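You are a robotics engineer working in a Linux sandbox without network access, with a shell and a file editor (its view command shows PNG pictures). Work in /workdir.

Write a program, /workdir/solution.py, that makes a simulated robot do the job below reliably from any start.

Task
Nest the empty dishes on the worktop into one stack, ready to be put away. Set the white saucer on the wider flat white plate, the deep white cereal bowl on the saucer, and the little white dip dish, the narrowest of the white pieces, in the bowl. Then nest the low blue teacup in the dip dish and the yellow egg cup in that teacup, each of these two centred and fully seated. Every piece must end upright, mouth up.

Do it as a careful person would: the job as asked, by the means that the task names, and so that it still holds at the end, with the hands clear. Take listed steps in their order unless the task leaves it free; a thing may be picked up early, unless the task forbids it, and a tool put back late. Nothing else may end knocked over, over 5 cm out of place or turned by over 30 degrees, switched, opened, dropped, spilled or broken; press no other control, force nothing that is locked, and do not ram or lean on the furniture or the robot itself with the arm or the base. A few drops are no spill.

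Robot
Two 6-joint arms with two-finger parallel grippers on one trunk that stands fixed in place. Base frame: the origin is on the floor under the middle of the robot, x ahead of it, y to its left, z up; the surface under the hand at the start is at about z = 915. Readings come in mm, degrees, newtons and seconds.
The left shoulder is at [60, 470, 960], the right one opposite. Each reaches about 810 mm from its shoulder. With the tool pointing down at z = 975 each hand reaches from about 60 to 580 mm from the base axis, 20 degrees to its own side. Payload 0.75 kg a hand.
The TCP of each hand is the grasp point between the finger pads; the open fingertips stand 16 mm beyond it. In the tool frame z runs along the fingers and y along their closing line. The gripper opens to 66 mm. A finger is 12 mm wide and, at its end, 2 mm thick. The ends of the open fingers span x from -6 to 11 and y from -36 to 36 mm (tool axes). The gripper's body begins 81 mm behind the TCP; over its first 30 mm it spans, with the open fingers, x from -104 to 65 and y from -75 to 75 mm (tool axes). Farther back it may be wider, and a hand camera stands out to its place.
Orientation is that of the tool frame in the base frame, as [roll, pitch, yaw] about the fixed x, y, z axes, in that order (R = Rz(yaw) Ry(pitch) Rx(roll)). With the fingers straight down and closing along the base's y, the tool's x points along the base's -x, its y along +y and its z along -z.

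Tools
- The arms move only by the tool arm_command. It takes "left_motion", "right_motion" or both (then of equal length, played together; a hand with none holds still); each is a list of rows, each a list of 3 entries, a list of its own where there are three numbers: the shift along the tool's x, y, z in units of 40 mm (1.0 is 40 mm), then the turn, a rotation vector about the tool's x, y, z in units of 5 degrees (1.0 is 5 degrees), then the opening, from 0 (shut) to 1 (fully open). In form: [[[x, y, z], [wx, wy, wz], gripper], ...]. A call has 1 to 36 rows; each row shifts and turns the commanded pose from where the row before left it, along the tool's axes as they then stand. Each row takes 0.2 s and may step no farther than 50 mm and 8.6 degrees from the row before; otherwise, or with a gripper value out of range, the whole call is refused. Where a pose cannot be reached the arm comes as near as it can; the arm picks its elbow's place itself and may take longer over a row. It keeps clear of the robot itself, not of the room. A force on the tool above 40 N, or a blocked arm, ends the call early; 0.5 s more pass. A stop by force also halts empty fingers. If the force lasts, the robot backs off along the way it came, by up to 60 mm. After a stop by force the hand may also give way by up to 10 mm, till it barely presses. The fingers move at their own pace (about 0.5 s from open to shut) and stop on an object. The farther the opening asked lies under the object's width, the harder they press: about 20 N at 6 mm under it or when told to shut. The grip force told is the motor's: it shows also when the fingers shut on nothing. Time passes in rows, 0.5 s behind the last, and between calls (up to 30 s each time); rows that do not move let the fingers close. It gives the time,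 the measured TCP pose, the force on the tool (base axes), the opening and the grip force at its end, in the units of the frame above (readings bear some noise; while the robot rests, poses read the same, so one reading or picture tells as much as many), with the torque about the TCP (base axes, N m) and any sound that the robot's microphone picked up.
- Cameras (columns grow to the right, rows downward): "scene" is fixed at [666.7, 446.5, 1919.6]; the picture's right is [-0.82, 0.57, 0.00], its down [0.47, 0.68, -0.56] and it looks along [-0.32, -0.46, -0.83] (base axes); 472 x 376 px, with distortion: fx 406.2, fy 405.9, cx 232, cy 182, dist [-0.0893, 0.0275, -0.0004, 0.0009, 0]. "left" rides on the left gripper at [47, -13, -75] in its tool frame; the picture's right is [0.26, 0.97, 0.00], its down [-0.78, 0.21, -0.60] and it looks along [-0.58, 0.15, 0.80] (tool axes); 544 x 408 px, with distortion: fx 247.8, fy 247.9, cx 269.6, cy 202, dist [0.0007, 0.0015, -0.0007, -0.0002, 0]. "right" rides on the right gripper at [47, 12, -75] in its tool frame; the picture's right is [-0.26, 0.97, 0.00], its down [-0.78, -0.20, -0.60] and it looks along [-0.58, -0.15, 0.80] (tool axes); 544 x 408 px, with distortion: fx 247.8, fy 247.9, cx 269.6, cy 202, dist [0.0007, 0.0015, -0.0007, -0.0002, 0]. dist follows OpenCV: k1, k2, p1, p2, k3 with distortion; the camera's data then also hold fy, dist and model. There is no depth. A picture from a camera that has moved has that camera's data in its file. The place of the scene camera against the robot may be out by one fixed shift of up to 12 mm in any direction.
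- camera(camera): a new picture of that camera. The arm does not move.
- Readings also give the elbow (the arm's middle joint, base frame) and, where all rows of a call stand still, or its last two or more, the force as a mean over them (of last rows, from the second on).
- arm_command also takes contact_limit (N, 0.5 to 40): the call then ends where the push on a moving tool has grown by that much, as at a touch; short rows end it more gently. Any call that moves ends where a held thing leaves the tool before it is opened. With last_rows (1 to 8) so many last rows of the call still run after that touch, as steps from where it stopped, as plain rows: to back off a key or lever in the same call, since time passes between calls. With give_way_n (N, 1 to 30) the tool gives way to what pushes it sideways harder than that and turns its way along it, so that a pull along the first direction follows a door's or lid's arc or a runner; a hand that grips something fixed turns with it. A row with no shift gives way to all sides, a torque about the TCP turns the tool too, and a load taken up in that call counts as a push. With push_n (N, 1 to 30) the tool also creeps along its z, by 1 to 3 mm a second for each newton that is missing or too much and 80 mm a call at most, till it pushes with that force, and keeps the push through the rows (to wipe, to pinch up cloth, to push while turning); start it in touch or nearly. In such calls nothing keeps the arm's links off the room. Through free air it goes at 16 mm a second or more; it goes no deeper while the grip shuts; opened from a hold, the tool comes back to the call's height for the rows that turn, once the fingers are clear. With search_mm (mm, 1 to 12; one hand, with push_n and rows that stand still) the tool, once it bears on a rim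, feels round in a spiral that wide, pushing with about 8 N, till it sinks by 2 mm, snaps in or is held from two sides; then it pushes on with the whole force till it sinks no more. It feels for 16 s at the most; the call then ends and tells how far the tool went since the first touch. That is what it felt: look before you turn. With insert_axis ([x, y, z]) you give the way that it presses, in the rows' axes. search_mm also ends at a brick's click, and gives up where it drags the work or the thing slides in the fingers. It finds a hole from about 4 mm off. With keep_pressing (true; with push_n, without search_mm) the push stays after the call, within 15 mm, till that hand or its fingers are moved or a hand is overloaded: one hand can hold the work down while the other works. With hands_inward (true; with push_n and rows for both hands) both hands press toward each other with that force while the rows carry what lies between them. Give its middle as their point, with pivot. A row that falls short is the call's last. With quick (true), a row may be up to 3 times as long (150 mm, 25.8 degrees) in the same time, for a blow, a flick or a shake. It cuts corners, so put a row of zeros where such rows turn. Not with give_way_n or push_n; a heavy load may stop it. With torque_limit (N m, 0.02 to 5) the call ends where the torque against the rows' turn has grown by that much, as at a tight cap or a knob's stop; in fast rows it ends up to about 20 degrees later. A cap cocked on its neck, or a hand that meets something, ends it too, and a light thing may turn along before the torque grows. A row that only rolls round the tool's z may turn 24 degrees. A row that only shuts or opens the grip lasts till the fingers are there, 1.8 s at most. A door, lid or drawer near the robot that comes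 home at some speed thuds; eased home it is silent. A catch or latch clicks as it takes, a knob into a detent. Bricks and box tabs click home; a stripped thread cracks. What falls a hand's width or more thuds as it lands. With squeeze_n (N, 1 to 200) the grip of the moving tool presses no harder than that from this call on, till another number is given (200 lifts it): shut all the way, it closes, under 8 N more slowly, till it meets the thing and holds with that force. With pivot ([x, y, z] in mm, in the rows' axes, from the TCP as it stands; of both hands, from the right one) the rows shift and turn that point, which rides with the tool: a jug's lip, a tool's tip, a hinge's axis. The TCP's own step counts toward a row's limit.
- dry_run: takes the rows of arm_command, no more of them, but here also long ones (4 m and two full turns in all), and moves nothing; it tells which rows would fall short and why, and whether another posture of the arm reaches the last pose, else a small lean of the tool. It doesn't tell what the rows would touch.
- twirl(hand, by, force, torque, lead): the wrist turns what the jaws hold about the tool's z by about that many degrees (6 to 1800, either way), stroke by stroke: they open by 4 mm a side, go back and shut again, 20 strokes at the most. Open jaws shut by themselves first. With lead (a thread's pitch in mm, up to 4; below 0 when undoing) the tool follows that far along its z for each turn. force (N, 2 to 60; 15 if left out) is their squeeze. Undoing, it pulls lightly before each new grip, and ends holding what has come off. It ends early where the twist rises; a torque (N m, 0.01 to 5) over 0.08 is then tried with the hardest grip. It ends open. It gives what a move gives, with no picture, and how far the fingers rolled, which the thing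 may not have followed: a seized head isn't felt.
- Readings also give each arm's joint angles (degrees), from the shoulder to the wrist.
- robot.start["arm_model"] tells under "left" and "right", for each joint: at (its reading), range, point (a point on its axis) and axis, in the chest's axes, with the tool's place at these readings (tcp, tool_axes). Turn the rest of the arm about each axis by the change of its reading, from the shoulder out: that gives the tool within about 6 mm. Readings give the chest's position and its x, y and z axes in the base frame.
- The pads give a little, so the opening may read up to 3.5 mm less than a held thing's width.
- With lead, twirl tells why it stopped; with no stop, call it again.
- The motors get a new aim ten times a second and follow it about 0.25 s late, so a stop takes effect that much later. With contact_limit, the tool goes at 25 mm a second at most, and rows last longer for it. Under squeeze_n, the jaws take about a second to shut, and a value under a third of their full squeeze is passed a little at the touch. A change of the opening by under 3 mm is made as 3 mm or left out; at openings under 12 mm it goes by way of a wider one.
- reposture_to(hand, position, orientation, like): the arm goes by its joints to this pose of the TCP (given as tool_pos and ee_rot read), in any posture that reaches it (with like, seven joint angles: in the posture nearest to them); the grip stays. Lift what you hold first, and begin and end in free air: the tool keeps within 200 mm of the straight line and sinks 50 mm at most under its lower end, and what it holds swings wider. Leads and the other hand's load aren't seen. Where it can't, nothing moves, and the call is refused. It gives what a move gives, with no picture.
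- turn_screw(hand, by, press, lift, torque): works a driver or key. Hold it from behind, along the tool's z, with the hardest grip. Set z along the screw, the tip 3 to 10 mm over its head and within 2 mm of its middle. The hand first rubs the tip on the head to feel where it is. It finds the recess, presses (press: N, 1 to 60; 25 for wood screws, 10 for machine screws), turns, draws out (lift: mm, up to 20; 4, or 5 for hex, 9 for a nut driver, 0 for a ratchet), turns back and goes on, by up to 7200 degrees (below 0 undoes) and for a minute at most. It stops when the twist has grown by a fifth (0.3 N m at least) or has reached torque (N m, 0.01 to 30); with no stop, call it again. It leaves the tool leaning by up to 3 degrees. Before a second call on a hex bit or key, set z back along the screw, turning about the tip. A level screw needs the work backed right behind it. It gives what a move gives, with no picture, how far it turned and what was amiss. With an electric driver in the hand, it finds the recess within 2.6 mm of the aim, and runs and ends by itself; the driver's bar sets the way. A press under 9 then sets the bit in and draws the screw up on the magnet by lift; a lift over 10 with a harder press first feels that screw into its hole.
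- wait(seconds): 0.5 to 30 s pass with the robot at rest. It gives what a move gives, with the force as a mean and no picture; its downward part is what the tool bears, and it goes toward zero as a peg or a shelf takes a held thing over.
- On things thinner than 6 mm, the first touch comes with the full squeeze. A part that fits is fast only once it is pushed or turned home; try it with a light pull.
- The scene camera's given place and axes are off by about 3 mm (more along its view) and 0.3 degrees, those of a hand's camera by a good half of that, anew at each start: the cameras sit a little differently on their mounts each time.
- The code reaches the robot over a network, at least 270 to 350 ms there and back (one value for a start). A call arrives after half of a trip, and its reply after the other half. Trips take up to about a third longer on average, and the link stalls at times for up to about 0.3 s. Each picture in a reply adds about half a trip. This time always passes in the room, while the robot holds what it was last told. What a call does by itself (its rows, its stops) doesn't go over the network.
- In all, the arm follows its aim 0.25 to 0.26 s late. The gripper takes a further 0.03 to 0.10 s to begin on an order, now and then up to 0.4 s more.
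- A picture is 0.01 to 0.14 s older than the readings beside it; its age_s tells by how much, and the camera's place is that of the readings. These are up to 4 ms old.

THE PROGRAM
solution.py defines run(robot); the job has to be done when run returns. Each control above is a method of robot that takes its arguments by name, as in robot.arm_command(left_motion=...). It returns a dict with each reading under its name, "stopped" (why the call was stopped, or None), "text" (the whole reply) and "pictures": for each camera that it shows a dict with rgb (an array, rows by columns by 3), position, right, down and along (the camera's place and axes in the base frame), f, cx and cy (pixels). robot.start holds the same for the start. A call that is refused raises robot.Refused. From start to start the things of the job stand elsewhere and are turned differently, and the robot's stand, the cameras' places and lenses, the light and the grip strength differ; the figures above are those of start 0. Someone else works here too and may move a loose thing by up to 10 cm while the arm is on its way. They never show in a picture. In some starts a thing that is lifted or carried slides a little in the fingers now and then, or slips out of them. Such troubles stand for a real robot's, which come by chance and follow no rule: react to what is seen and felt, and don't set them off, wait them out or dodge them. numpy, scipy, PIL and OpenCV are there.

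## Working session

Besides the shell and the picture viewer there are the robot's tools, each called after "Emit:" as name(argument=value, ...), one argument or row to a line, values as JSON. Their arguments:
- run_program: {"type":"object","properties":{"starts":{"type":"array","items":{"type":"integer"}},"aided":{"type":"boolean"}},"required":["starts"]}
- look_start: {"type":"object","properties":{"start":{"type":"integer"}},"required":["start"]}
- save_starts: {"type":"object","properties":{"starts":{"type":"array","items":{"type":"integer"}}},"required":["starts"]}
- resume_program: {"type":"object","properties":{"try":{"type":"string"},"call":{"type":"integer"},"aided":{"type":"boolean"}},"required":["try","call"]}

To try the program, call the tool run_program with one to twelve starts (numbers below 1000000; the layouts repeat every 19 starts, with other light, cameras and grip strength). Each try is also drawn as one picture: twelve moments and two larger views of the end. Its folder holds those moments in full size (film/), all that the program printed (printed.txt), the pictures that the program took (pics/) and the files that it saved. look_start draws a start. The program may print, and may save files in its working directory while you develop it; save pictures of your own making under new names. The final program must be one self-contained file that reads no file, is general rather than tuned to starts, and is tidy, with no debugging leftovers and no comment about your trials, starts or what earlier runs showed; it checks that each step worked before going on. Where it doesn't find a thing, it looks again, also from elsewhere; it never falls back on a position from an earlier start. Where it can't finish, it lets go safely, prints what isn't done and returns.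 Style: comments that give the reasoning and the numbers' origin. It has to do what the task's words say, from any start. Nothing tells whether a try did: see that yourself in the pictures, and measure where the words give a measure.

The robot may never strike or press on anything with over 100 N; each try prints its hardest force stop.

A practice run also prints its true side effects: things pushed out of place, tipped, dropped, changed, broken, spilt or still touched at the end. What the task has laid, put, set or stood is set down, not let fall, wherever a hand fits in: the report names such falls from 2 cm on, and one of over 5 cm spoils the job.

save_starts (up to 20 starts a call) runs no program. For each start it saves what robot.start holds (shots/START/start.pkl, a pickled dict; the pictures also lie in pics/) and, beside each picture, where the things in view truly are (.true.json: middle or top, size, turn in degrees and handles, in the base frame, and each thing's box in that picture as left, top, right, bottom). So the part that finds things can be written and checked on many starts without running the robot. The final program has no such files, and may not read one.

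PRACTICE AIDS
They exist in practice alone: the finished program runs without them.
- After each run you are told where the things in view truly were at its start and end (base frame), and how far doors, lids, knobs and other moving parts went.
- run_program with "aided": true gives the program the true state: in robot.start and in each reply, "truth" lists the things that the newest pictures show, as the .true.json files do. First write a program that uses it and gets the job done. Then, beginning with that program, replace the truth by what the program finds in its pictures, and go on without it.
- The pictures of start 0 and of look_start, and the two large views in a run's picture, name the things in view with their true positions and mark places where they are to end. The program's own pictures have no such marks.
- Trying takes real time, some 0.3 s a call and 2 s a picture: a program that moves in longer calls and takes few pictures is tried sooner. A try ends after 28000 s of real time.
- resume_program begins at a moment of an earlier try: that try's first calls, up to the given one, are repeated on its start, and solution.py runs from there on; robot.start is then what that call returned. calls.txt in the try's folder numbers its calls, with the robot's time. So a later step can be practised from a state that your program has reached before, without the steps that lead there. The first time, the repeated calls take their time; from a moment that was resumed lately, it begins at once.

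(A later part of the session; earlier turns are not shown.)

Emit:
run_program(
  starts=[134,135,136,137,138,139,140,141,142,143,144,145],
)

```text
start 134: the program ran to its end; ended at 597 s after 269 calls; force stops 0; side effects: none; picture: runs/036_start134/film.png
truly, at the start (base frame, mm): saucer middle [345.0, 379.0, 925.0], turned 3.0 degrees; side plate middle [321.0, 39.0, 925.0], turned -5.0 degrees; cereal bowl middle [409.0, -341.0, 949.0], turned 22.0 degrees; dip dish middle [490.0, -172.0, 930.0], turned -104.0 degrees; teacup middle [501.0, 327.0, 946.0], turned -73.0 degrees; egg cup middle [664.0, -84.0, 946.0], turned -176.0 degrees
truly, at the end (base frame, mm): saucer middle [323.0, 47.0, 931.0], turned -15.0 degrees; side plate middle [323.0, 46.0, 925.0], turned -2.0 degrees; cereal bowl middle [325.0, 48.0, 961.0], turned 66.0 degrees; dip dish middle [325.0, 49.0, 950.0], turned -82.0 degrees; teacup middle [322.0, 41.0, 977.0], turned -115.0 degrees; egg cup middle [328.0, 53.0, 983.0], turned 173.0 degrees; blue dish cloth middle [566.0, -636.0, 919.0], its own corners [[584.0, -639.0, 917.0], [485.0, -705.0, 919.0], [630.0, -693.0, 916.0], [623.0, -548.0, 918.0]], 73% lying open; dish brush middle [530.0, 680.0, 935.0], turned 88.0 degrees
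truly, parts that move: kettle switch turns from 0 (shut) to 14 (open) degrees: 0 at the start, 0 to 0 on the way, 0 at the end; kettle lid turns from 0 (shut) to 82 (open) degrees: -0 at the start, -0 to -0 on the way, -0 at the end; spray bottle trigger turns from 0 (shut) to 20 (open) degrees: -0 at the start, -0 to -0 on the way, -0 at the end; top drawer slides from 0 (shut) to 575 (open) mm: 0 at the start, 0 to 0 on the way, 0 at the end; second drawer slides from 0 (shut) to 575 (open) mm: 0 at the start, 0 to 0 on the way, 0 at the end; left base cupboard door turns from 0 (shut) to 108 (open) degrees: 0 at the start, 0 to 0 on the way, 0 at the end
All six dishes are nested.

start 135: the program ran to its end; ended at 614 s after 267 calls; force stops 0; side effects: none; picture: runs/036_start135/film.png
truly, at the start (base frame, mm): saucer middle [315.0, 353.0, 925.0], turned 67.0 degrees; side plate middle [408.0, -22.0, 925.0], turned 173.0 degrees; cereal bowl middle [386.0, -251.0, 949.0], turned 170.0 degrees; dip dish middle [577.0, -387.0, 930.0], turned -128.0 degrees; teacup middle [427.0, 163.0, 946.0], turned -161.0 degrees; egg cup middle [674.0, -140.0, 946.0], turned 126.0 degrees; dish brush middle [530.0, 630.0, 935.0], turned 88.0 degrees
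truly, at the end (base frame, mm): saucer middle [401.0, -26.0, 931.0], turned 5.0 degrees; side plate middle [405.0, -22.0, 925.0], turned 171.0 degrees; cereal bowl middle [403.0, -26.0, 961.0], turned 172.0 degrees; dip dish middle [400.0, -22.0, 950.0], turned -84.0 degrees; teacup middle [392.0, -18.0, 977.0], turned 161.0 degrees; egg cup middle [404.0, -22.0, 983.0], turned 117.0 degrees; dish brush middle [530.0, 630.0, 935.0], turned 88.0 degrees
truly, parts that move: kettle switch turns from 0 (shut) to 14 (open) degrees: 0 at the start, 0 to 0 on the way, 0 at the end; spray bottle trigger turns from 0 (shut) to 20 (open) degrees: -0 at the start, -0 to -0 on the way, -0 at the end; kettle lid turns from 0 (shut) to 82 (open) degrees: -0 at the start, -0 to -0 on the way, -0 at the end; top drawer slides from 0 (shut) to 575 (open) mm: 0 at the start, 0 to 0 on the way, 0 at the end; second drawer slides from 0 (shut) to 575 (open) mm: 0 at the start, 0 to 0 on the way, 0 at the end
All six dishes are nested.

start 136: the program ran to its end; ended at 629 s after 280 calls; force stops 0; side effects: none; picture: runs/036_start136/film.png
truly, at the start (base frame, mm): saucer middle [472.0, 218.0, 925.0], turned -97.0 degrees; side plate middle [470.0, 11.0, 925.0], turned -174.0 degrees; cereal bowl middle [401.0, -270.0, 949.0], turned 176.0 degrees; dip dish middle [598.0, -242.0, 930.0], turned 121.0 degrees; teacup middle [582.0, 373.0, 946.0], turned -176.0 degrees; egg cup middle [727.0, -163.0, 946.0], turned -116.0 degrees
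truly, at the end (base frame, mm): saucer middle [469.0, 10.0, 931.0], turned -108.0 degrees; side plate middle [468.0, 12.0, 925.0], turned -173.0 degrees; cereal bowl middle [470.0, 9.0, 961.0], turned 179.0 degrees; dip dish middle [469.0, 14.0, 950.0], turned 151.0 degrees; teacup middle [462.0, 19.0, 976.0], turned 151.0 degrees; egg cup middle [473.0, 13.0, 983.0], turned -128.0 degrees
truly, parts that move: kettle switch turns from 0 (shut) to 14 (open) degrees: 0 at the start, 0 to 0 on the way, 0 at the end; kettle lid turns from 0 (shut) to 82 (open) degrees: -0 at the start, -0 to -0 on the way, -0 at the end; spray bottle trigger turns from 0 (shut) to 20 (open) degrees: -0 at the start, -0 to -0 on the way, -0 at the end
Setback: the saucer is not where it was
All six dishes are nested.

start 137: the program ran to its end; ended at 585 s after 259 calls; force stops 0; side effects: none; picture: runs/036_start137/film.png
truly, at the start (base frame, mm): saucer middle [402.0, 337.0, 925.0], turned -142.0 degrees; side plate middle [449.0, 23.0, 925.0], turned -158.0 degrees; cereal bowl middle [402.0, -330.0, 949.0], turned -113.0 degrees; dip dish middle [669.0, -256.0, 930.0], turned -94.0 degrees; teacup middle [590.0, 300.0, 946.0], turned 63.0 degrees; egg cup middle [695.0, -107.0, 946.0], turned 121.0 degrees
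truly, at the end (base frame, mm): saucer middle [453.0, 23.0, 931.0], turned 178.0 degrees; side plate middle [449.0, 23.0, 925.0], turned -157.0 degrees; cereal bowl middle [454.0, 23.0, 961.0], turned -114.0 degrees; dip dish middle [458.0, 22.0, 950.0], turned -58.0 degrees; teacup middle [466.0, 24.0, 976.0], turned 21.0 degrees; egg cup middle [454.0, 19.0, 983.0], turned 112.0 degrees
truly, parts that move: kettle switch turns from 0 (shut) to 14 (open) degrees: 0 at the start, 0 to 0 on the way, 0 at the end; kettle lid turns from 0 (shut) to 82 (open) degrees: -0 at the start, -0 to -0 on the way, -0 at the end; top drawer slides from 0 (shut) to 575 (open) mm: 0 at the start, 0 to 0 on the way, 0 at the end; second drawer slides from 0 (shut) to 575 (open) mm: 0 at the start, 0 to 0 on the way, 0 at the end; left base cupboard door turns from 0 (shut) to 108 (open) degrees: 0 at the start, 0 to 0 on the way, 0 at the end; spray bottle trigger turns from 0 (shut) to 20 (open) degrees: -0 at the start, -0 to -0 on the way, -0 at the end
All six dishes are nested.

start 138: the program ran to its end; ended at 633 s after 264 calls; force stops 0; side effects: none; picture: runs/036_start138/film.png
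truly, at the start (base frame, mm): saucer middle [286.0, 313.0, 925.0], turned -177.0 degrees; side plate middle [304.0, 105.0, 925.0], turned -90.0 degrees; cereal bowl middle [363.0, -138.0, 949.0], turned -15.0 degrees; dip dish middle [564.0, -50.0, 930.0], turned -72.0 degrees; teacup middle [508.0, 207.0, 946.0], turned -31.0 degrees; egg cup middle [661.0, -106.0, 946.0], turned 19.0 degrees; blue dish cloth middle [566.0, -586.0, 919.0], its own corners [[584.0, -589.0, 917.0], [485.0, -655.0, 919.0], [631.0, -643.0, 916.0], [623.0, -498.0, 918.0]], 73% lying open
truly, at the end (base frame, mm): saucer middle [306.0, 104.0, 931.0], turned -176.0 degrees; side plate middle [304.0, 105.0, 925.0], turned -90.0 degrees; cereal bowl middle [305.0, 106.0, 961.0], turned -19.0 degrees; dip dish middle [307.0, 110.0, 950.0], turned -54.0 degrees; teacup middle [317.0, 111.0, 977.0], turned -17.0 degrees; egg cup middle [304.0, 114.0, 983.0], turned 6.0 degrees; blue dish cloth middle [566.0, -586.0, 919.0], its own corners [[584.0, -589.0, 917.0], [485.0, -655.0, 919.0], [631.0, -643.0, 916.0], [623.0, -498.0, 918.0]], 73% lying open
truly, parts that move: kettle lid turns from 0 (shut) to 82 (open) degrees: -0 at the start, -0 to -0 on the way, -0 at the end; kettle switch turns from 0 (shut) to 14 (open) degrees: 0 at the start, 0 to 0 on the way, 0 at the end; spray bottle trigger turns from 0 (shut) to 20 (open) degrees: -0 at the start, -0 to -0 on the way, -0 at the end; left base cupboard door turns from 0 (shut) to 108 (open) degrees: 0 at the start, 0 to 0 on the way, 0 at the end
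All six dishes are nested.

start 139: the program ran to its end; ended at 655 s after 281 calls; force stops 0; side effects: none; picture: runs/036_start139/film.png
truly, at the start (base frame, mm): saucer middle [338.0, 231.0, 925.0], turned -4.0 degrees; side plate middle [407.0, -8.0, 925.0], turned 136.0 degrees; cereal bowl middle [377.0, -322.0, 949.0], turned 137.0 degrees; dip dish middle [541.0, -315.0, 930.0], turned 92.0 degrees; teacup middle [515.0, 276.0, 946.0], turned 0.0 degrees; egg cup middle [685.0, -81.0, 946.0], turned -153.0 degrees
truly, at the end (base frame, mm): saucer middle [409.0, -6.0, 931.0], turned 36.0 degrees; side plate middle [408.0, -9.0, 925.0], turned 135.0 degrees; cereal bowl middle [412.0, -3.0, 961.0], turned 141.0 degrees; dip dish middle [413.0, 0.0, 950.0], turned 148.0 degrees; teacup middle [420.0, -3.0, 977.0], turned -26.0 degrees; egg cup middle [409.0, 2.0, 983.0], turned -169.0 degrees
truly, parts that move: kettle lid turns from 0 (shut) to 82 (open) degrees: -0 at the start, -0 to -0 on the way, -0 at the end; kettle switch turns from 0 (shut) to 14 (open) degrees: 0 at the start, 0 to 0 on the way, 0 at the end; spray bottle trigger turns from 0 (shut) to 20 (open) degrees: -0 at the start, -0 to -0 on the way, -0 at the end; left base cupboard door turns from 0 (shut) to 108 (open) degrees: 0 at the start, 0 to 0 on the way, 0 at the end
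Setback: the egg cup is not where it was
All six dishes are nested.

start 140: the program ran to its end; ended at 587 s after 258 calls; force stops 0; side effects: none; picture: runs/036_start140/film.png
truly, at the start (base frame, mm): saucer middle [489.0, 351.0, 925.0], turned 82.0 degrees; side plate middle [416.0, -102.0, 925.0], turned -92.0 degrees; cereal bowl middle [391.0, -316.0, 949.0], turned 74.0 degrees; dip dish middle [560.0, -372.0, 930.0], turned -13.0 degrees; teacup middle [566.0, 187.0, 946.0], turned -31.0 degrees; egg cup middle [687.0, -178.0, 946.0], turned -19.0 degrees; dish brush middle [580.0, 630.0, 935.0], turned 88.0 degrees
truly, at the end (base frame, mm): saucer middle [415.0, -101.0, 931.0], turned 41.0 degrees; side plate middle [416.0, -102.0, 925.0], turned -92.0 degrees; cereal bowl middle [422.0, -102.0, 961.0], turned 77.0 degrees; dip dish middle [426.0, -104.0, 950.0], turned 3.0 degrees; teacup middle [430.0, -112.0, 977.0], turned -68.0 degrees; egg cup middle [426.0, -101.0, 983.0], turned -37.0 degrees
truly, parts that move: kettle switch turns from 0 (shut) to 14 (open) degrees: 0 at the start, 0 to 0 on the way, 0 at the end; kettle lid turns from 0 (shut) to 82 (open) degrees: -0 at the start, -0 to -0 on the way, -0 at the end; left base cupboard door turns from 0 (shut) to 108 (open) degrees: 0 at the start, 0 to 0 on the way, 0 at the end; spray bottle trigger turns from 0 (shut) to 20 (open) degrees: -0 at the start, -0 to -0 on the way, -0 at the end
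All six dishes are nested.

start 141: the program ran to its end; ended at 616 s after 260 calls; force stops 0; side effects: none; picture: runs/036_start141/film.png
truly, at the start (base frame, mm): saucer middle [381.0, 340.0, 925.0], turned -98.0 degrees; side plate middle [480.0, -80.0, 925.0], turned -90.0 degrees; cereal bowl middle [373.0, -407.0, 949.0], turned -83.0 degrees; dip dish middle [624.0, -369.0, 930.0], turned 88.0 degrees; teacup middle [585.0, 110.0, 946.0], turned -84.0 degrees; egg cup middle [541.0, -224.0, 946.0], turned -1.0 degrees; dish brush middle [580.0, 580.0, 935.0], turned 88.0 degrees
truly, at the end (base frame, mm): saucer middle [479.0, -75.0, 931.0], turned -107.0 degrees; side plate middle [478.0, -73.0, 925.0], turned -88.0 degrees; cereal bowl middle [482.0, -76.0, 961.0], turned -79.0 degrees; dip dish middle [481.0, -71.0, 950.0], turned 125.0 degrees; teacup middle [479.0, -78.0, 976.0], turned -106.0 degrees; egg cup middle [483.0, -66.0, 982.0], turned -4.0 degrees; dish brush middle [580.0, 580.0, 935.0], turned 88.0 degrees
truly, parts that move: kettle switch turns from 0 (shut) to 14 (open) degrees: 0 at the start, 0 to 0 on the way, 0 at the end; kettle lid turns from 0 (shut) to 82 (open) degrees: -0 at the start, -0 to -0 on the way, -0 at the end; top drawer slides from 0 (shut) to 575 (open) mm: 0 at the start, 0 to 0 on the way, 0 at the end; second drawer slides from 0 (shut) to 575 (open) mm: 0 at the start, 0 to 0 on the way, 0 at the end; spray bottle trigger turns from 0 (shut) to 20 (open) degrees: -0 at the start, -0 to -0 on the way, -0 at the end
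Setback: the teacup is not where it was
All six dishes are nested.

start 142: the program ran to its end; ended at 638 s after 260 calls; force stops 0; side effects: none; picture: runs/036_start142/film.png
truly, at the start (base frame, mm): saucer middle [326.0, 157.0, 925.0], turned -6.0 degrees; side plate middle [480.0, -180.0, 925.0], turned -90.0 degrees; cereal bowl middle [400.0, -392.0, 949.0], turned 15.0 degrees; dip dish middle [604.0, -377.0, 930.0], turned -13.0 degrees; teacup middle [560.0, 16.0, 946.0], turned 142.0 degrees; egg cup middle [771.0, -242.0, 946.0], turned 21.0 degrees; dish brush middle [580.0, 480.0, 935.0], turned 88.0 degrees
truly, at the end (base frame, mm): saucer middle [480.0, -179.0, 931.0], turned 16.0 degrees; side plate middle [480.0, -181.0, 925.0], turned -90.0 degrees; cereal bowl middle [482.0, -177.0, 961.0], turned 21.0 degrees; dip dish middle [484.0, -176.0, 950.0], turned -17.0 degrees; teacup middle [478.0, -171.0, 976.0], turned 137.0 degrees; egg cup middle [488.0, -180.0, 982.0], turned 42.0 degrees; dish brush middle [580.0, 480.0, 935.0], turned 88.0 degrees
truly, parts that move: kettle switch turns from 0 (shut) to 14 (open) degrees: 0 at the start, 0 to 0 on the way, 0 at the end; kettle lid turns from 0 (shut) to 82 (open) degrees: -0 at the start, -0 to -0 on the way, -0 at the end; spray bottle trigger turns from 0 (shut) to 20 (open) degrees: -0 at the start, -0 to -0 on the way, -0 at the end
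All six dishes are nested.

start 143: the program ran to its end; ended at 509 s after 222 calls; force stops 0; side effects: none; picture: runs/036_start143/film.png
truly, at the start (base frame, mm): saucer middle [297.0, 235.0, 925.0], turned 43.0 degrees; side plate middle [358.0, -91.0, 925.0], turned 73.0 degrees; cereal bowl middle [339.0, -372.0, 949.0], turned 79.0 degrees; dip dish middle [524.0, -287.0, 930.0], turned 139.0 degrees; teacup middle [472.0, 153.0, 946.0], turned -99.0 degrees; egg cup middle [652.0, -301.0, 946.0], turned 163.0 degrees; dish brush middle [530.0, 530.0, 935.0], turned 88.0 degrees
truly, at the end (base frame, mm): saucer middle [362.0, -88.0, 931.0], turned 35.0 degrees; side plate middle [361.0, -88.0, 925.0], turned 77.0 degrees; cereal bowl middle [364.0, -89.0, 961.0], turned 89.0 degrees; dip dish middle [362.0, -86.0, 950.0], turned 138.0 degrees; teacup middle [356.0, -90.0, 976.0], turned -143.0 degrees; egg cup middle [366.0, -83.0, 983.0], turned -179.0 degrees; dish brush middle [530.0, 530.0, 935.0], turned 88.0 degrees
truly, parts that move: kettle switch turns from 0 (shut) to 14 (open) degrees: 0 at the start, 0 to 0 on the way, 0 at the end; kettle lid turns from 0 (shut) to 82 (open) degrees: -0 at the start, -0 to -0 on the way, -0 at the end; top drawer slides from 0 (shut) to 575 (open) mm: 0 at the start, 0 to 0 on the way, 0 at the end; second drawer slides from 0 (shut) to 575 (open) mm: 0 at the start, 0 to 0 on the way, 0 at the end; left base cupboard door turns from 0 (shut) to 108 (open) degrees: 0 at the start, 0 to 0 on the way, 0 at the end; spray bottle trigger turns from 0 (shut) to 20 (open) degrees: -0 at the start, -0 to -0 on the way, -0 at the end
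All six dishes are nested.

start 144: the program ran to its end; ended at 569 s after 250 calls; force stops 0; side effects: none; picture: runs/036_start144/film.png
truly, at the start (base frame, mm): saucer middle [321.0, 223.0, 925.0], turned 4.0 degrees; side plate middle [420.0, -58.0, 925.0], turned -1.0 degrees; cereal bowl middle [324.0, -408.0, 949.0], turned -158.0 degrees; dip dish middle [576.0, -309.0, 930.0], turned 103.0 degrees; teacup middle [494.0, 276.0, 946.0], turned -158.0 degrees; egg cup middle [614.0, -157.0, 946.0], turned 26.0 degrees; dish brush middle [530.0, 630.0, 935.0], turned 88.0 degrees
truly, at the end (base frame, mm): saucer middle [425.0, -62.0, 931.0], turned 3.0 degrees; side plate middle [422.0, -61.0, 925.0], turned -4.0 degrees; cereal bowl middle [427.0, -62.0, 961.0], turned -141.0 degrees; dip dish middle [431.0, -66.0, 950.0], turned 113.0 degrees; teacup middle [425.0, -61.0, 976.0], turned 139.0 degrees; egg cup middle [434.0, -69.0, 982.0], turned 36.0 degrees; dish brush middle [530.0, 630.0, 935.0], turned 88.0 degrees
truly, parts that move: kettle switch turns from 0 (shut) to 14 (open) degrees: 0 at the start, 0 to 0 on the way, 0 at the end; kettle lid turns from 0 (shut) to 82 (open) degrees: -0 at the start, -0 to -0 on the way, -0 at the end; spray bottle trigger turns from 0 (shut) to 20 (open) degrees: -0 at the start, -0 to -0 on the way, -0 at the end
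Setback: the dip dish is not where it was
All six dishes are nested.

start 145: the program ran to its end; ended at 643 s after 287 calls; force stops 0; side effects: none; picture: runs/036_start145/film.png
truly, at the start (base frame, mm): saucer middle [530.0, 224.0, 925.0], turned 39.0 degrees; side plate middle [530.0, -130.0, 925.0], turned -90.0 degrees; cereal bowl middle [401.0, -328.0, 949.0], turned 95.0 degrees; dip dish middle [654.0, -334.0, 930.0], turned -174.0 degrees; teacup middle [604.0, 45.0, 946.0], turned -16.0 degrees; egg cup middle [730.0, -209.0, 946.0], turned -62.0 degrees; dish brush middle [630.0, 530.0, 935.0], turned 88.0 degrees
truly, at the end (base frame, mm): saucer middle [524.0, -128.0, 931.0], turned 5.0 degrees; side plate middle [527.0, -129.0, 925.0], turned -91.0 degrees; cereal bowl middle [523.0, -130.0, 961.0], turned 113.0 degrees; dip dish middle [526.0, -126.0, 950.0], turned -117.0 degrees; teacup middle [533.0, -123.0, 977.0], turned 16.0 degrees; egg cup middle [521.0, -127.0, 983.0], turned -93.0 degrees
truly, parts that move: kettle switch turns from 0 (shut) to 14 (open) degrees: 0 at the start, 0 to 0 on the way, 0 at the end; kettle lid turns from 0 (shut) to 82 (open) degrees: -0 at the start, -0 to -0 on the way, -0 at the end; spray bottle trigger turns from 0 (shut) to 20 (open) degrees: -0 at the start, -0 to -0 on the way, -0 at the end
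All six dishes are nested.
```

```bash
cd /workdir && cmp solution.py dev/final_036.py && echo same && wc -l solution.py && ls runs | tail -20 && grep -nE "open\(|imwrite|pickle|np\.save|truth|start [0-9]|trial|earlier run" solution.py | head
```

```text
same
1665 solution.py
031_start132
031_start133
031_start84
032_start127
032_start132
033_start127
034_start127
035_start132
036_start134
036_start135
036_start136
036_start137
036_start138
036_start139
036_start140
036_start141
036_start142
036_start143
036_start144
036_start145
```

```bash
cd /workdir && ls runs/036_start134 && for d in runs/036_start*; do echo "== $d"; cat $d/printed.txt | tail -8; done
```

```text
calls.txt
film
film.png
pics
printed.txt
solution.py
== runs/036_start134
All six dishes are nested.
== runs/036_start135
All six dishes are nested.
== runs/036_start136
Setback: the saucer is not where it was
All six dishes are nested.
== runs/036_start137
All six dishes are nested.
== runs/036_start138
All six dishes are nested.
== runs/036_start139
Setback: the egg cup is not where it was
All six dishes are nested.
== runs/036_start140
All six dishes are nested.
== runs/036_start141
Setback: the teacup is not where it was
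All six dishes are nested.
== runs/036_start142
All six dishes are nested.
== runs/036_start143
All six dishes are nested.
== runs/036_start144
Setback: the dip dish is not where it was
All six dishes are nested.
== runs/036_start145
All six dishes are nested.
```

View /workdir/runs/036_start134/film.png

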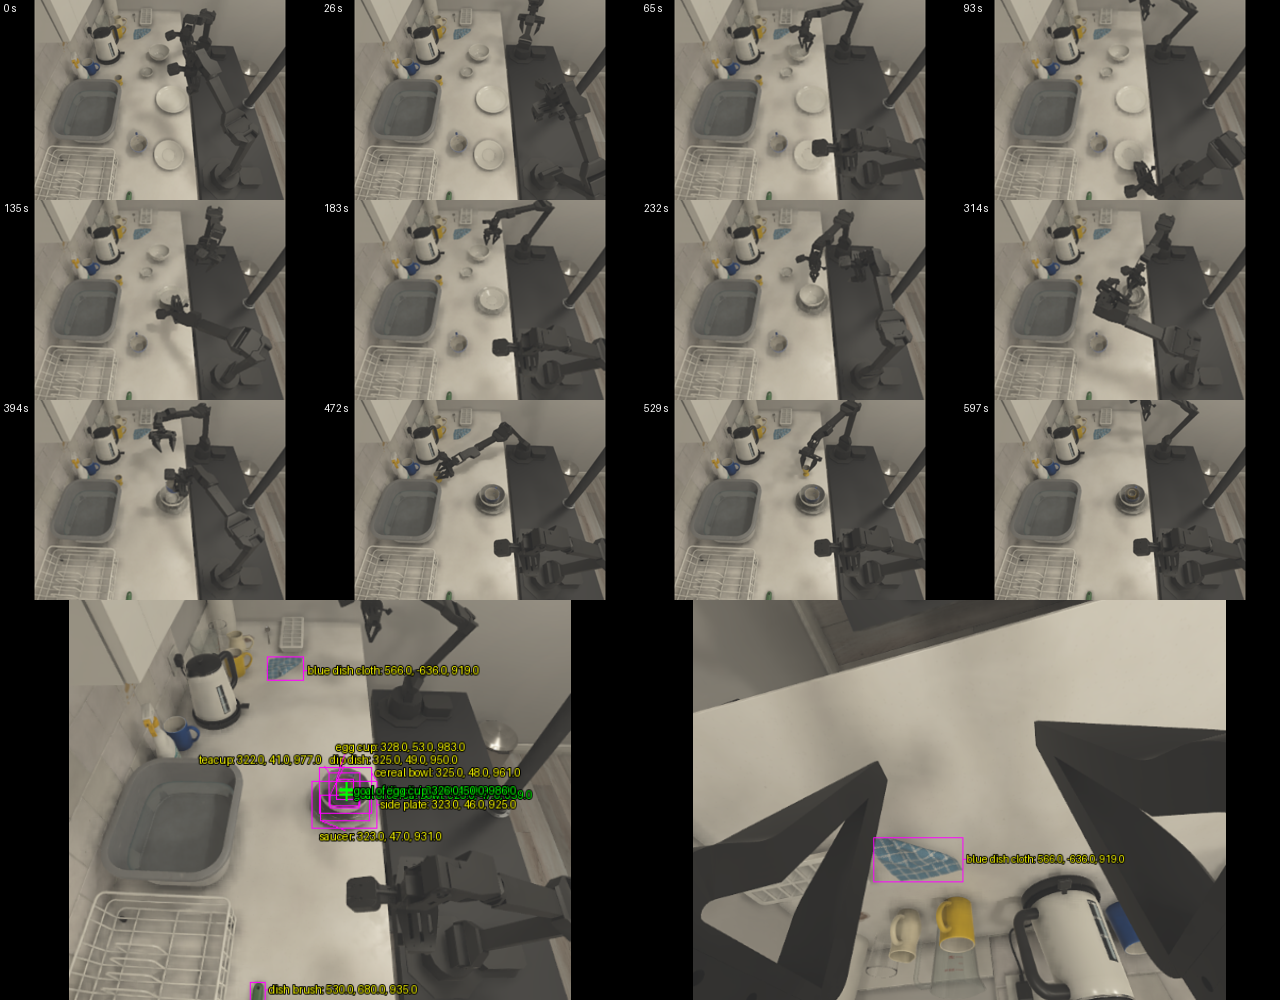

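```bash
cd /workdir && sed -n 1,420p solution.py
```

```text
"""Nest the dishes on the worktop into one stack.

Every dish is a body of revolution of known size, so its outline in a picture gives its place and
tilt against that camera.  The scene camera gives first guesses.  The picking hand's own camera
guides the pinch, because the hands truly lie some millimetres and degrees off their readings,
and checks after the lift that the dish has not slid.
The other hand then watches the stack and the carried dish together, so that the dish is centred
and levelled by what is seen, however it has come to sit in the grip.  Each dish that has been let
go is measured from two sides, and is taken up again if it does not sit.

Units are mm and degrees; poses are 4 x 4 matrices in the base frame, postures six joint angles.
"""
from collections import Counter
from contextlib import suppress
from copy import copy
from dataclasses import dataclass, field, replace
from functools import cached_property
from itertools import islice, product

import cv2
import numpy as np
from numpy.linalg import inv
from scipy.linalg import block_diag
from scipy.ndimage import gaussian_filter1d
from scipy.spatial.transform import Rotation

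TABLE = 915.0  # the worktop's height, as given; each close look corrects the hand against it
X_AXIS, Y_AXIS, UP = np.eye(3)
FLAT = np.array([1.0, 1.0, 0.0])


class Setback(Exception):
    """A step has not worked; the job makes things safe and tries it again."""


class Lost(Exception):
    """The job cannot go on."""


# ---------------------------------------------------------------- geometry

def length(v):
    return np.linalg.norm(v, axis=-1)


def unit(v):
    return v / (length(v)[..., None] + 1e-12)


def turn(vectors):
    """Rotation matrices of rotation vectors."""
    return Rotation.from_rotvec(np.radians(vectors).reshape(-1, 3)).as_matrix().reshape(*np.shape(vectors), 3)


def about(axis, angles):
    return turn(np.multiply.outer(angles, axis))


def turn_vector(M):
    return np.degrees(Rotation.from_matrix(M[:3, :3]).as_rotvec())


def swing(a, b):
    """Rotation vector that takes direction a to direction b by the shortest way."""
    normal = np.cross(a, b)
    return unit(normal) * np.degrees(np.arctan2(length(normal), a @ b))


def wrap(angle):
    return (angle + 180) % 360 - 180


def heading(v):
    return np.degrees(np.arctan2(v[..., 1], v[..., 0]))


def frame(R, p):
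    M = np.zeros(np.broadcast_shapes(np.shape(R)[:-2], np.shape(p)[:-1]) + (4, 4))
    M[..., :3, :3], M[..., :3, 3], M[..., 3, 3] = R, p, 1
    return M


def apply(M, points):
    return points @ M[:3, :3].T + M[:3, 3]


def shifted(M, v):
    return frame(M[..., :3, :3], M[..., :3, 3] + v)


def turned_about(point, vector):
    R = turn(vector)
    return frame(R, point - R @ point)


def circle(radius, z, count=96):
    a = np.linspace(0, 2 * np.pi, count, endpoint=False)
    return np.c_[radius * np.cos(a), radius * np.sin(a), np.full(count, z)]


def grid(half_x, half_y, step, heights=(0,)):
    xs, ys = (np.arange(-int(h / step), int(h / step) + 1) * step for h in (half_x, half_y))
    return np.stack(np.meshgrid(xs, ys, heights), -1).reshape(-1, 3).astype(float)


def doubt_of(across, height, tilt):
    """A doubt is the covariance of a shift in x, y, z and a tilt about x and y, for a dish its own x and y."""
    return np.diag([across, across, height, tilt, tilt]) ** 2.0


# ---------------------------------------------------------------- the dishes

WHITE, BLUE, YELLOW = range(3)


@dataclass(frozen=True)
class Grip:
    """How a dish is held."""
    tips: tuple      # (radius, height) of the point between the fingertips, in the dish's cross-section
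    lean: float      # of the fingers, outward from the vertical
    slope: float     # of their way in and out, likewise
    pitch: tuple     # most turn about the closing line: within the stack, and on the bare worktop
    approach: float  # opening on the way in
    release: float   # opening that frees the dish within the stack
    least: float     # a narrower grip has lost the dish
    sag: float = 0   # by which the dish hangs where the fingers cannot lie along its wall
    drag: float = 0  # how far the stack may follow the fingers as they are drawn out


@dataclass(frozen=True, eq=False)
class Shape:
    """A dish's measures, read off side views against its overall size."""
    name: str
    colour: int
    wall: tuple         # outer (radius, height) points of the convex part, up to the rim
    floor: float        # height at which the next dish stands in it
    usual: float        # share of its edges that a good picture bears out; a wrong place gets half that
    lip: float = 0      # the rim's thickness, where its inner edge shows
    ring: tuple = ()    # (radius, height) of one more circle that shows: floor ring or foot
    handle: float = 0   # how far a handle reaches from the axis
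    leeway: float = 0   # how far off the middle of the dish under it it may stand
    tipped: tuple = ()  # tilts at which it can lie; the white dishes right themselves
    grip: Grip = None

    @property
    def radius(self):
        return max(r for r, _ in self.wall)

    @property
    def height(self):
        return self.wall[-1][1]

    @property
    def extent(self):
        return max(self.radius, self.handle)


# All but the egg cup are wider than the jaws' 66 mm, so their wall is pinched.  The fingers are
# wedges: their backs slope by 23 degrees, and that decides what room they need in the stack.
PLATE = Shape("plate", WHITE, ((60, 0), (85, 10), (100, 18.5), (99, 20)), floor=6, usual=0.9)
# The saucer's wall rises at only 28 degrees.  The fingers come 40 degrees over the worktop, so that
# the lower one fits between saucer and plate; the saucer hangs, and the plate levels it again.
# If that finger lies 1 cm low, it rubs on the plate until its way out has risen by as much.
SAUCER = Shape("saucer", WHITE, ((34, 0), (45, 4), (62, 11.5), (75, 18.5), (74, 20)), floor=6, usual=0.85,
               ring=(30.3, 5.7), leeway=14, grip=Grip((56, 15.5), 50, 64, (0, 0), 24, 15, 0.4, sag=20, drag=25))
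BOWL = Shape("bowl", WHITE, ((34, 0), (38, 8), (53, 20), (65, 35), (71.4, 51), (74.8, 66.5), (74, 68)), floor=8,
             usual=0.72, lip=3.5, ring=(32.5, 10), leeway=11, grip=Grip((69, 46), 17, 14, (36, 48), 34, 32, 1))
# The bowl leaves no room for leaning fingers, so the dip dish hangs from steep ones.
DIP_DISH = Shape("dip dish", WHITE, ((24, 0), (33, 8), (40, 18), (42.5, 28.7), (41.5, 30)), floor=8, usual=0.8,
                 lip=3, leeway=11, grip=Grip((38.5, 17), 5, 3, (24, 48), 28, 16, 0.6, sag=10))
# Knocked over, the teacup rests on its handle or, flatter, on the lower part of its wall.
TEACUP = Shape("teacup", BLUE, ((22, 0), (24, 5), (32, 18), (38.7, 29), (41, 40), (43, 61), (42, 62)), floor=7,
               usual=0.66, lip=2.5, handle=69, leeway=13, tipped=(42, 58),
               grip=Grip((40.3, 45), 8, 5, (36, 48), 30, 24, 1))
# The egg cup is held across its bowl, near the rim, which comes to stand 7 mm over the teacup's.
EGG_CUP = Shape("egg cup", YELLOW, ((11, 27), (18, 31), (22.5, 37), (24, 45), (25, 61), (24, 62)), floor=32,
                usual=0.75, lip=2.5, ring=(21, 1.5), leeway=7, tipped=(86,),
                grip=Grip((0, 46), 0, 0, (36, 68), 66, 56, 35))
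ORDER = (PLATE, SAUCER, BOWL, DIP_DISH, TEACUP, EGG_CUP)

# How far a dish may be from where it is thought to be, against those that it is seen with.
ON_TABLE = doubt_of(0.1, 0.1, 0.1)
IN_STACK = doubt_of(1, 0.4, 0.5)
NUDGED = doubt_of(3, 0.6, 1)
ASKEW = doubt_of(5, 4, 6)
CARRIED = doubt_of(10, 9, 6)
ROUGH = doubt_of(30, 10, 10)


@dataclass(frozen=True, eq=False)
class Dish:
    shape: Shape
    foot: np.ndarray
    axis: np.ndarray = field(default_factory=lambda: UP)
    doubt: np.ndarray = field(default_factory=lambda: ON_TABLE)  # of the rim's middle
    match: float = 0  # share of the visible edges that the last pictures bore out, against the usual
    seen: float = 0   # share of its edges that were visible in them

    @cached_property
    def pose(self):
        """Tilted from upright by the shortest way, so that bearings on the rim keep their meaning."""
        return frame(about(about(UP, heading(self.axis)) @ Y_AXIS, self.tilt), self.foot)

    @property
    def top(self):
        return self.foot + self.axis * self.shape.height

    @property
    def middle(self):
        return (self.foot + self.top) / 2

    @property
    def tilt(self):
        return np.degrees(np.arctan2(length(self.axis[:2]), self.axis[2]))

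    @property
    def lying(self):
        return bool(self.shape.tipped) and self.tilt > 30

    @property
    def spread(self):
        return np.sqrt(self.doubt.diagonal()[:2].max())

    @property
    def plain(self):
        """Whether enough of it showed for its place to be trusted."""
        return self.seen > 0.35 and self.match > 0.7

    @property
    def evidence(self):
        return self.match * np.sqrt(self.seen)

    @property
    def lowest(self):
        """Height of the lowest point, which for a tilted dish is under its foot's middle."""
        rings = self.shape.wall + ((self.shape.ring,) if self.shape.ring else ())
        sine = length(self.axis[:2])
        return self.foot[2] + min(min(z * self.axis[2] - r * sine for r, z in rings), 0)

    @property
    def settled(self):
        """The dish at rest on the bare worktop, in the way that is nearest to this one."""
        return self.at_rest(self.axis if self.lying else UP)

    def at_rest(self, axis):
        """The dish on the bare worktop under its middle, with its axis like this."""
        dish = Dish(self.shape, self.middle - axis * self.shape.height / 2, axis)
        # One that lies may point 8 degrees to either side, half the step of the search.  The teacup's handle
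        # may also prop it 7 degrees steeper or flatter, and each degree takes its rim 0.6 mm up or down.
        x, y = dish.pose[2, :2]
        veer = 8 * np.array([0, 0, 0, x, y])
        prop = 7 * np.array([0, 0, -0.6 * np.hypot(x, y), y, -x]) * bool(self.shape.handle)
        doubt = ON_TABLE + np.outer(veer, veer) + np.outer(prop, prop)
        return replace(dish.stepped(UP * (TABLE - dish.lowest)), doubt=doubt)

    def overlaps(self, others, share):
        """Whether another dish stands nearer than this share of the distance at which the two would touch."""
        return any(length((other.foot - self.foot) * FLAT) < share * (other.shape.radius + self.shape.radius)
                   for other in others if other.shape is not self.shape)

    def moved(self, M):
        return replace(self, foot=apply(M, self.foot), axis=M[:3, :3] @ self.axis)

    def stepped(self, shift, tilt=(0, 0)):
        axis = self.pose[:3, :3] @ turn([*tilt, 0]) @ UP if any(tilt) else self.axis
        return replace(self, axis=axis, foot=self.top + shift - axis * self.shape.height)

    def skin(self):
        """Points of the outer surface as spheres of no size, for clearance tests."""
        shape = self.shape
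        rings = [(shape.wall[0][0], 0), *shape.wall[1:], (shape.extent, shape.height * (0.4 if shape.handle else 1))]
        points = apply(self.pose, np.vstack([circle(r, z, 12) for r, z in rings]))
        return np.c_[points, np.zeros(len(points))]


# ---------------------------------------------------------------- seeing

BINS = 16  # edge directions told apart in the coarse search


class View:
    """One picture, made ready for finding dishes in it."""

    def __init__(self, picture, scale=1.0):
        self.picture, self.scale, self.focal = picture, scale, picture["f"] * scale
        axes = np.array([picture["right"], picture["down"], picture["along"]]).T
        self.pose = self.as_read = frame(axes, picture["position"])
        self.pivot, self.doubt = self.eye, doubt_of(30, 6, 0.2)  # of the camera's pose against what it sees
        rgb = cv2.resize(picture["rgb"].astype(np.float32), None, fx=scale, fy=scale, interpolation=cv2.INTER_AREA)
        grey = rgb.mean(2)
        self.rows, self.columns = grey.shape
        # The pale worktop fills much of each picture: it sets exposure and white balance.
        level = np.percentile(grey, 80)
        white = np.median(rgb[(grey > 0.8 * min(level, 240)) & (grey < 250)], axis=0)
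        rgb *= white.mean() / white
        blue = (rgb[..., 2] - rgb[..., :2].mean(2)) / level
        # Each channel is scaled so that a slope of 1 per pixel is an edge just over the grain.
        self.channels = [(c / grain).astype(np.float32) for c, grain in
                         ((grey / level, 0.008), (np.maximum(blue, 0), 0.02), (np.maximum(-blue, 0), 0.03))]
        # Twice the grain is taken for true colour; the blur spreads it over the pale lip of a cup.
        self.coloured = cv2.GaussianBlur(self.channels[BLUE] + self.channels[YELLOW], (0, 0), 2) > 2
        # The robot is dark and colourless; nothing is known of what lies behind it.
        dark = (cv2.GaussianBlur(grey, (0, 0), 1.2) < 0.45 * level) & (abs(cv2.GaussianBlur(blue, (0, 0), 1.5)) < 0.05)
        dark = cv2.morphologyEx(dark.astype(np.uint8), cv2.MORPH_OPEN, np.ones((5, 5), np.uint8))
        self.blind = cv2.dilate(dark, np.ones((7, 7), np.uint8)).astype(bool)
        self.blind[:3] = self.blind[-3:] = self.blind[:, :3] = self.blind[:, -3:] = True
        self.maps = {}

    @property
    def eye(self):
        return self.pose[:3, 3]

    def moved(self, M):
        view = copy(self)
        view.pose, view.pivot = M @ self.pose, apply(M, self.pivot)
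        return view

    def shifted(self, v):
        return self.moved(shifted(np.eye(4), v))

    def project(self, points):
        local = (points - self.eye) @ self.pose[:3, :3]
        depth = np.maximum(local[..., 2], 1.0)
        x, y = local[..., 0] / depth, local[..., 1] / depth
        k1, k2, p1, p2, k3 = self.picture["dist"]
        r2 = np.minimum(x * x + y * y, 2.5)  # the polynomial holds only as far as the corners
        k = 1 + r2 * (k1 + r2 * (k2 + r2 * k3))
        u = self.picture["f"] * (x * k + 2 * p1 * x * y + p2 * (r2 + 2 * x * x)) + self.picture["cx"]
        v = self.picture["fy"] * (y * k + p1 * (r2 + 2 * y * y) + 2 * p2 * x * y) + self.picture["cy"]
        return np.clip((np.stack([u, v], -1) + 0.5) * self.scale - 0.5, -3000, 3000)

    def index(self, pixels):
        whole = np.rint(pixels).astype(int)
        return np.clip(whole[..., 1], 0, self.rows - 1), np.clip(whole[..., 0], 0, self.columns - 1)

    def shows(self, point, border=0):
        u, v = self.project(point)
        return -border < u < self.columns + border and -border < v < self.rows + border

    def edge_maps(self, channel):
        """For each direction, how far each pixel is more of a falling edge than its surroundings."""
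        if channel not in self.maps:
            image = self.channels[channel]
            # Taking off the broad blur leaves sharp edges and drops soft shadows.
            gy, gx = np.gradient(cv2.GaussianBlur(image, (0, 0), 1) - cv2.GaussianBlur(image, (0, 0), 4))
            maps = []
            for c, s, _ in circle(1, 0, BINS).astype(np.float32):
                edge = np.tanh(np.maximum(-(gx * c + gy * s) - abs(gy * c - gx * s), 0))
                edge = cv2.GaussianBlur(edge, (0, 0), 1.2)
                maps.append((edge - cv2.blur(edge, (21, 21))) * ~self.blind)
            self.maps[channel] = np.array(maps)
        return self.maps[channel]

    def outline(self, dish):
        """The points of the dish that make its silhouette."""
        points = apply(dish.pose, np.vstack([circle(r, z) for r, z in dish.shape.wall]))
        rays = points - self.eye
        ahead = unit(rays.mean(0))
        across = unit(np.cross(ahead, self.pose[:3, 1]))
        flat = np.c_[rays @ across, rays @ np.cross(ahead, across)] / np.maximum(rays @ ahead, 1)[:, None]
        return points[cv2.convexHull(flat.astype(np.float32), returnPoints=False).ravel()]

    def behind(self, points, dish):
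        """Which points fall on the dish's silhouette, or within 3 pixels of it."""
        hull = self.project(self.outline(dish)).astype(np.float32)
        return np.array([cv2.pointPolygonTest(hull, p, True) > -3 for p in self.project(points).tolist()], bool)

    def under_rim(self, points, dish):
        """Which points in the dish are hidden by its near wall."""
        local, eye = apply(inv(dish.pose), points), apply(inv(dish.pose), self.eye)
        rise = dish.shape.height - local[:, 2]
        at_rim = local + (eye - local) * (rise / np.maximum(eye[2] - local[:, 2], 1e-3))[:, None]
        return (rise > 0) & (length(at_rim[:, :2]) > dish.shape.radius - 6)

    def trace(self, loop, spacing):
        """Points spaced evenly in the picture along a closed curve, and its outward normals there."""
        loop = np.vstack([loop, loop[:1]])
        pixels = self.project(loop)
        inside = np.clip(pixels, -60, [self.columns + 60, self.rows + 60])
        arc = np.r_[0, np.cumsum(length(np.diff(inside, axis=0)) + 1e-6)]
        marks = np.linspace(0, arc[-1], max(int(arc[-1] / spacing), 16), endpoint=False)
        before, points, after = (np.stack([np.interp((marks + d) % arc[-1], arc, c) for c in loop.T], 1)
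                                 for d in (-1.5, 0, 1.5))
        along = unit(self.project(after) - self.project(before))
        sense = np.sign(np.sum(pixels[:-1, 0] * pixels[1:, 1] - pixels[:-1, 1] * pixels[1:, 0]))
        return points, sense * np.c_[along[:, 1], -along[:, 0]]

    def edges(self, dish, company, spacing=3):
        """The edges that the dish should show: points, normals, weights, channels; then its weight if it stood alone.

        The two weights are for a channel that falls along the normal and for one that
        rises.  A lip catches more light than what lies on either side of it, as a rule.
        """
        shape, to_dish = dish.shape, inv(dish.pose)
        eye = apply(to_dish, self.eye)
        from_above = eye[2] > shape.height + 8
        parts = []

        def near(points):
            return unit(apply(to_dish, points)[:, :2]) @ eye[:2] > 0.6 * shape.radius

        def add(points, normals, keep, weights, channel):
            count = len(points[keep])
            parts.append((points[keep], normals[keep], np.tile(weights, (count, 1)), np.full(count, channel)))

        points, normals = self.trace(self.outline(dish), spacing)
        if shape.colour == WHITE:
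            add(points, normals, slice(None), (1, 0.6), WHITE)
        else:  # the cups are pale inside, and their far lip is too thin to show colour
            lip = (apply(to_dish, points)[:, 2] > shape.height - 1.5) & from_above
            add(points, normals, ~lip, (1, 0), shape.colour)
            # That lip is darker than the worktop, but lighter than the shaded inside of the stack.
            add(points, normals, lip, (0.6, 0.3) if len(company) > 1 else (0.3, 0.6), WHITE)
        if shape.lip and from_above:
            inner = apply(dish.pose, circle(shape.radius - shape.lip, shape.height - 0.5))
            points, normals = self.trace(inner, spacing)
            add(points, -normals, near(points), (1, 0), shape.colour)
            if shape.colour == WHITE:
                add(points, -normals, ~near(points), (0.6, 0), WHITE)
        if shape.ring:
```

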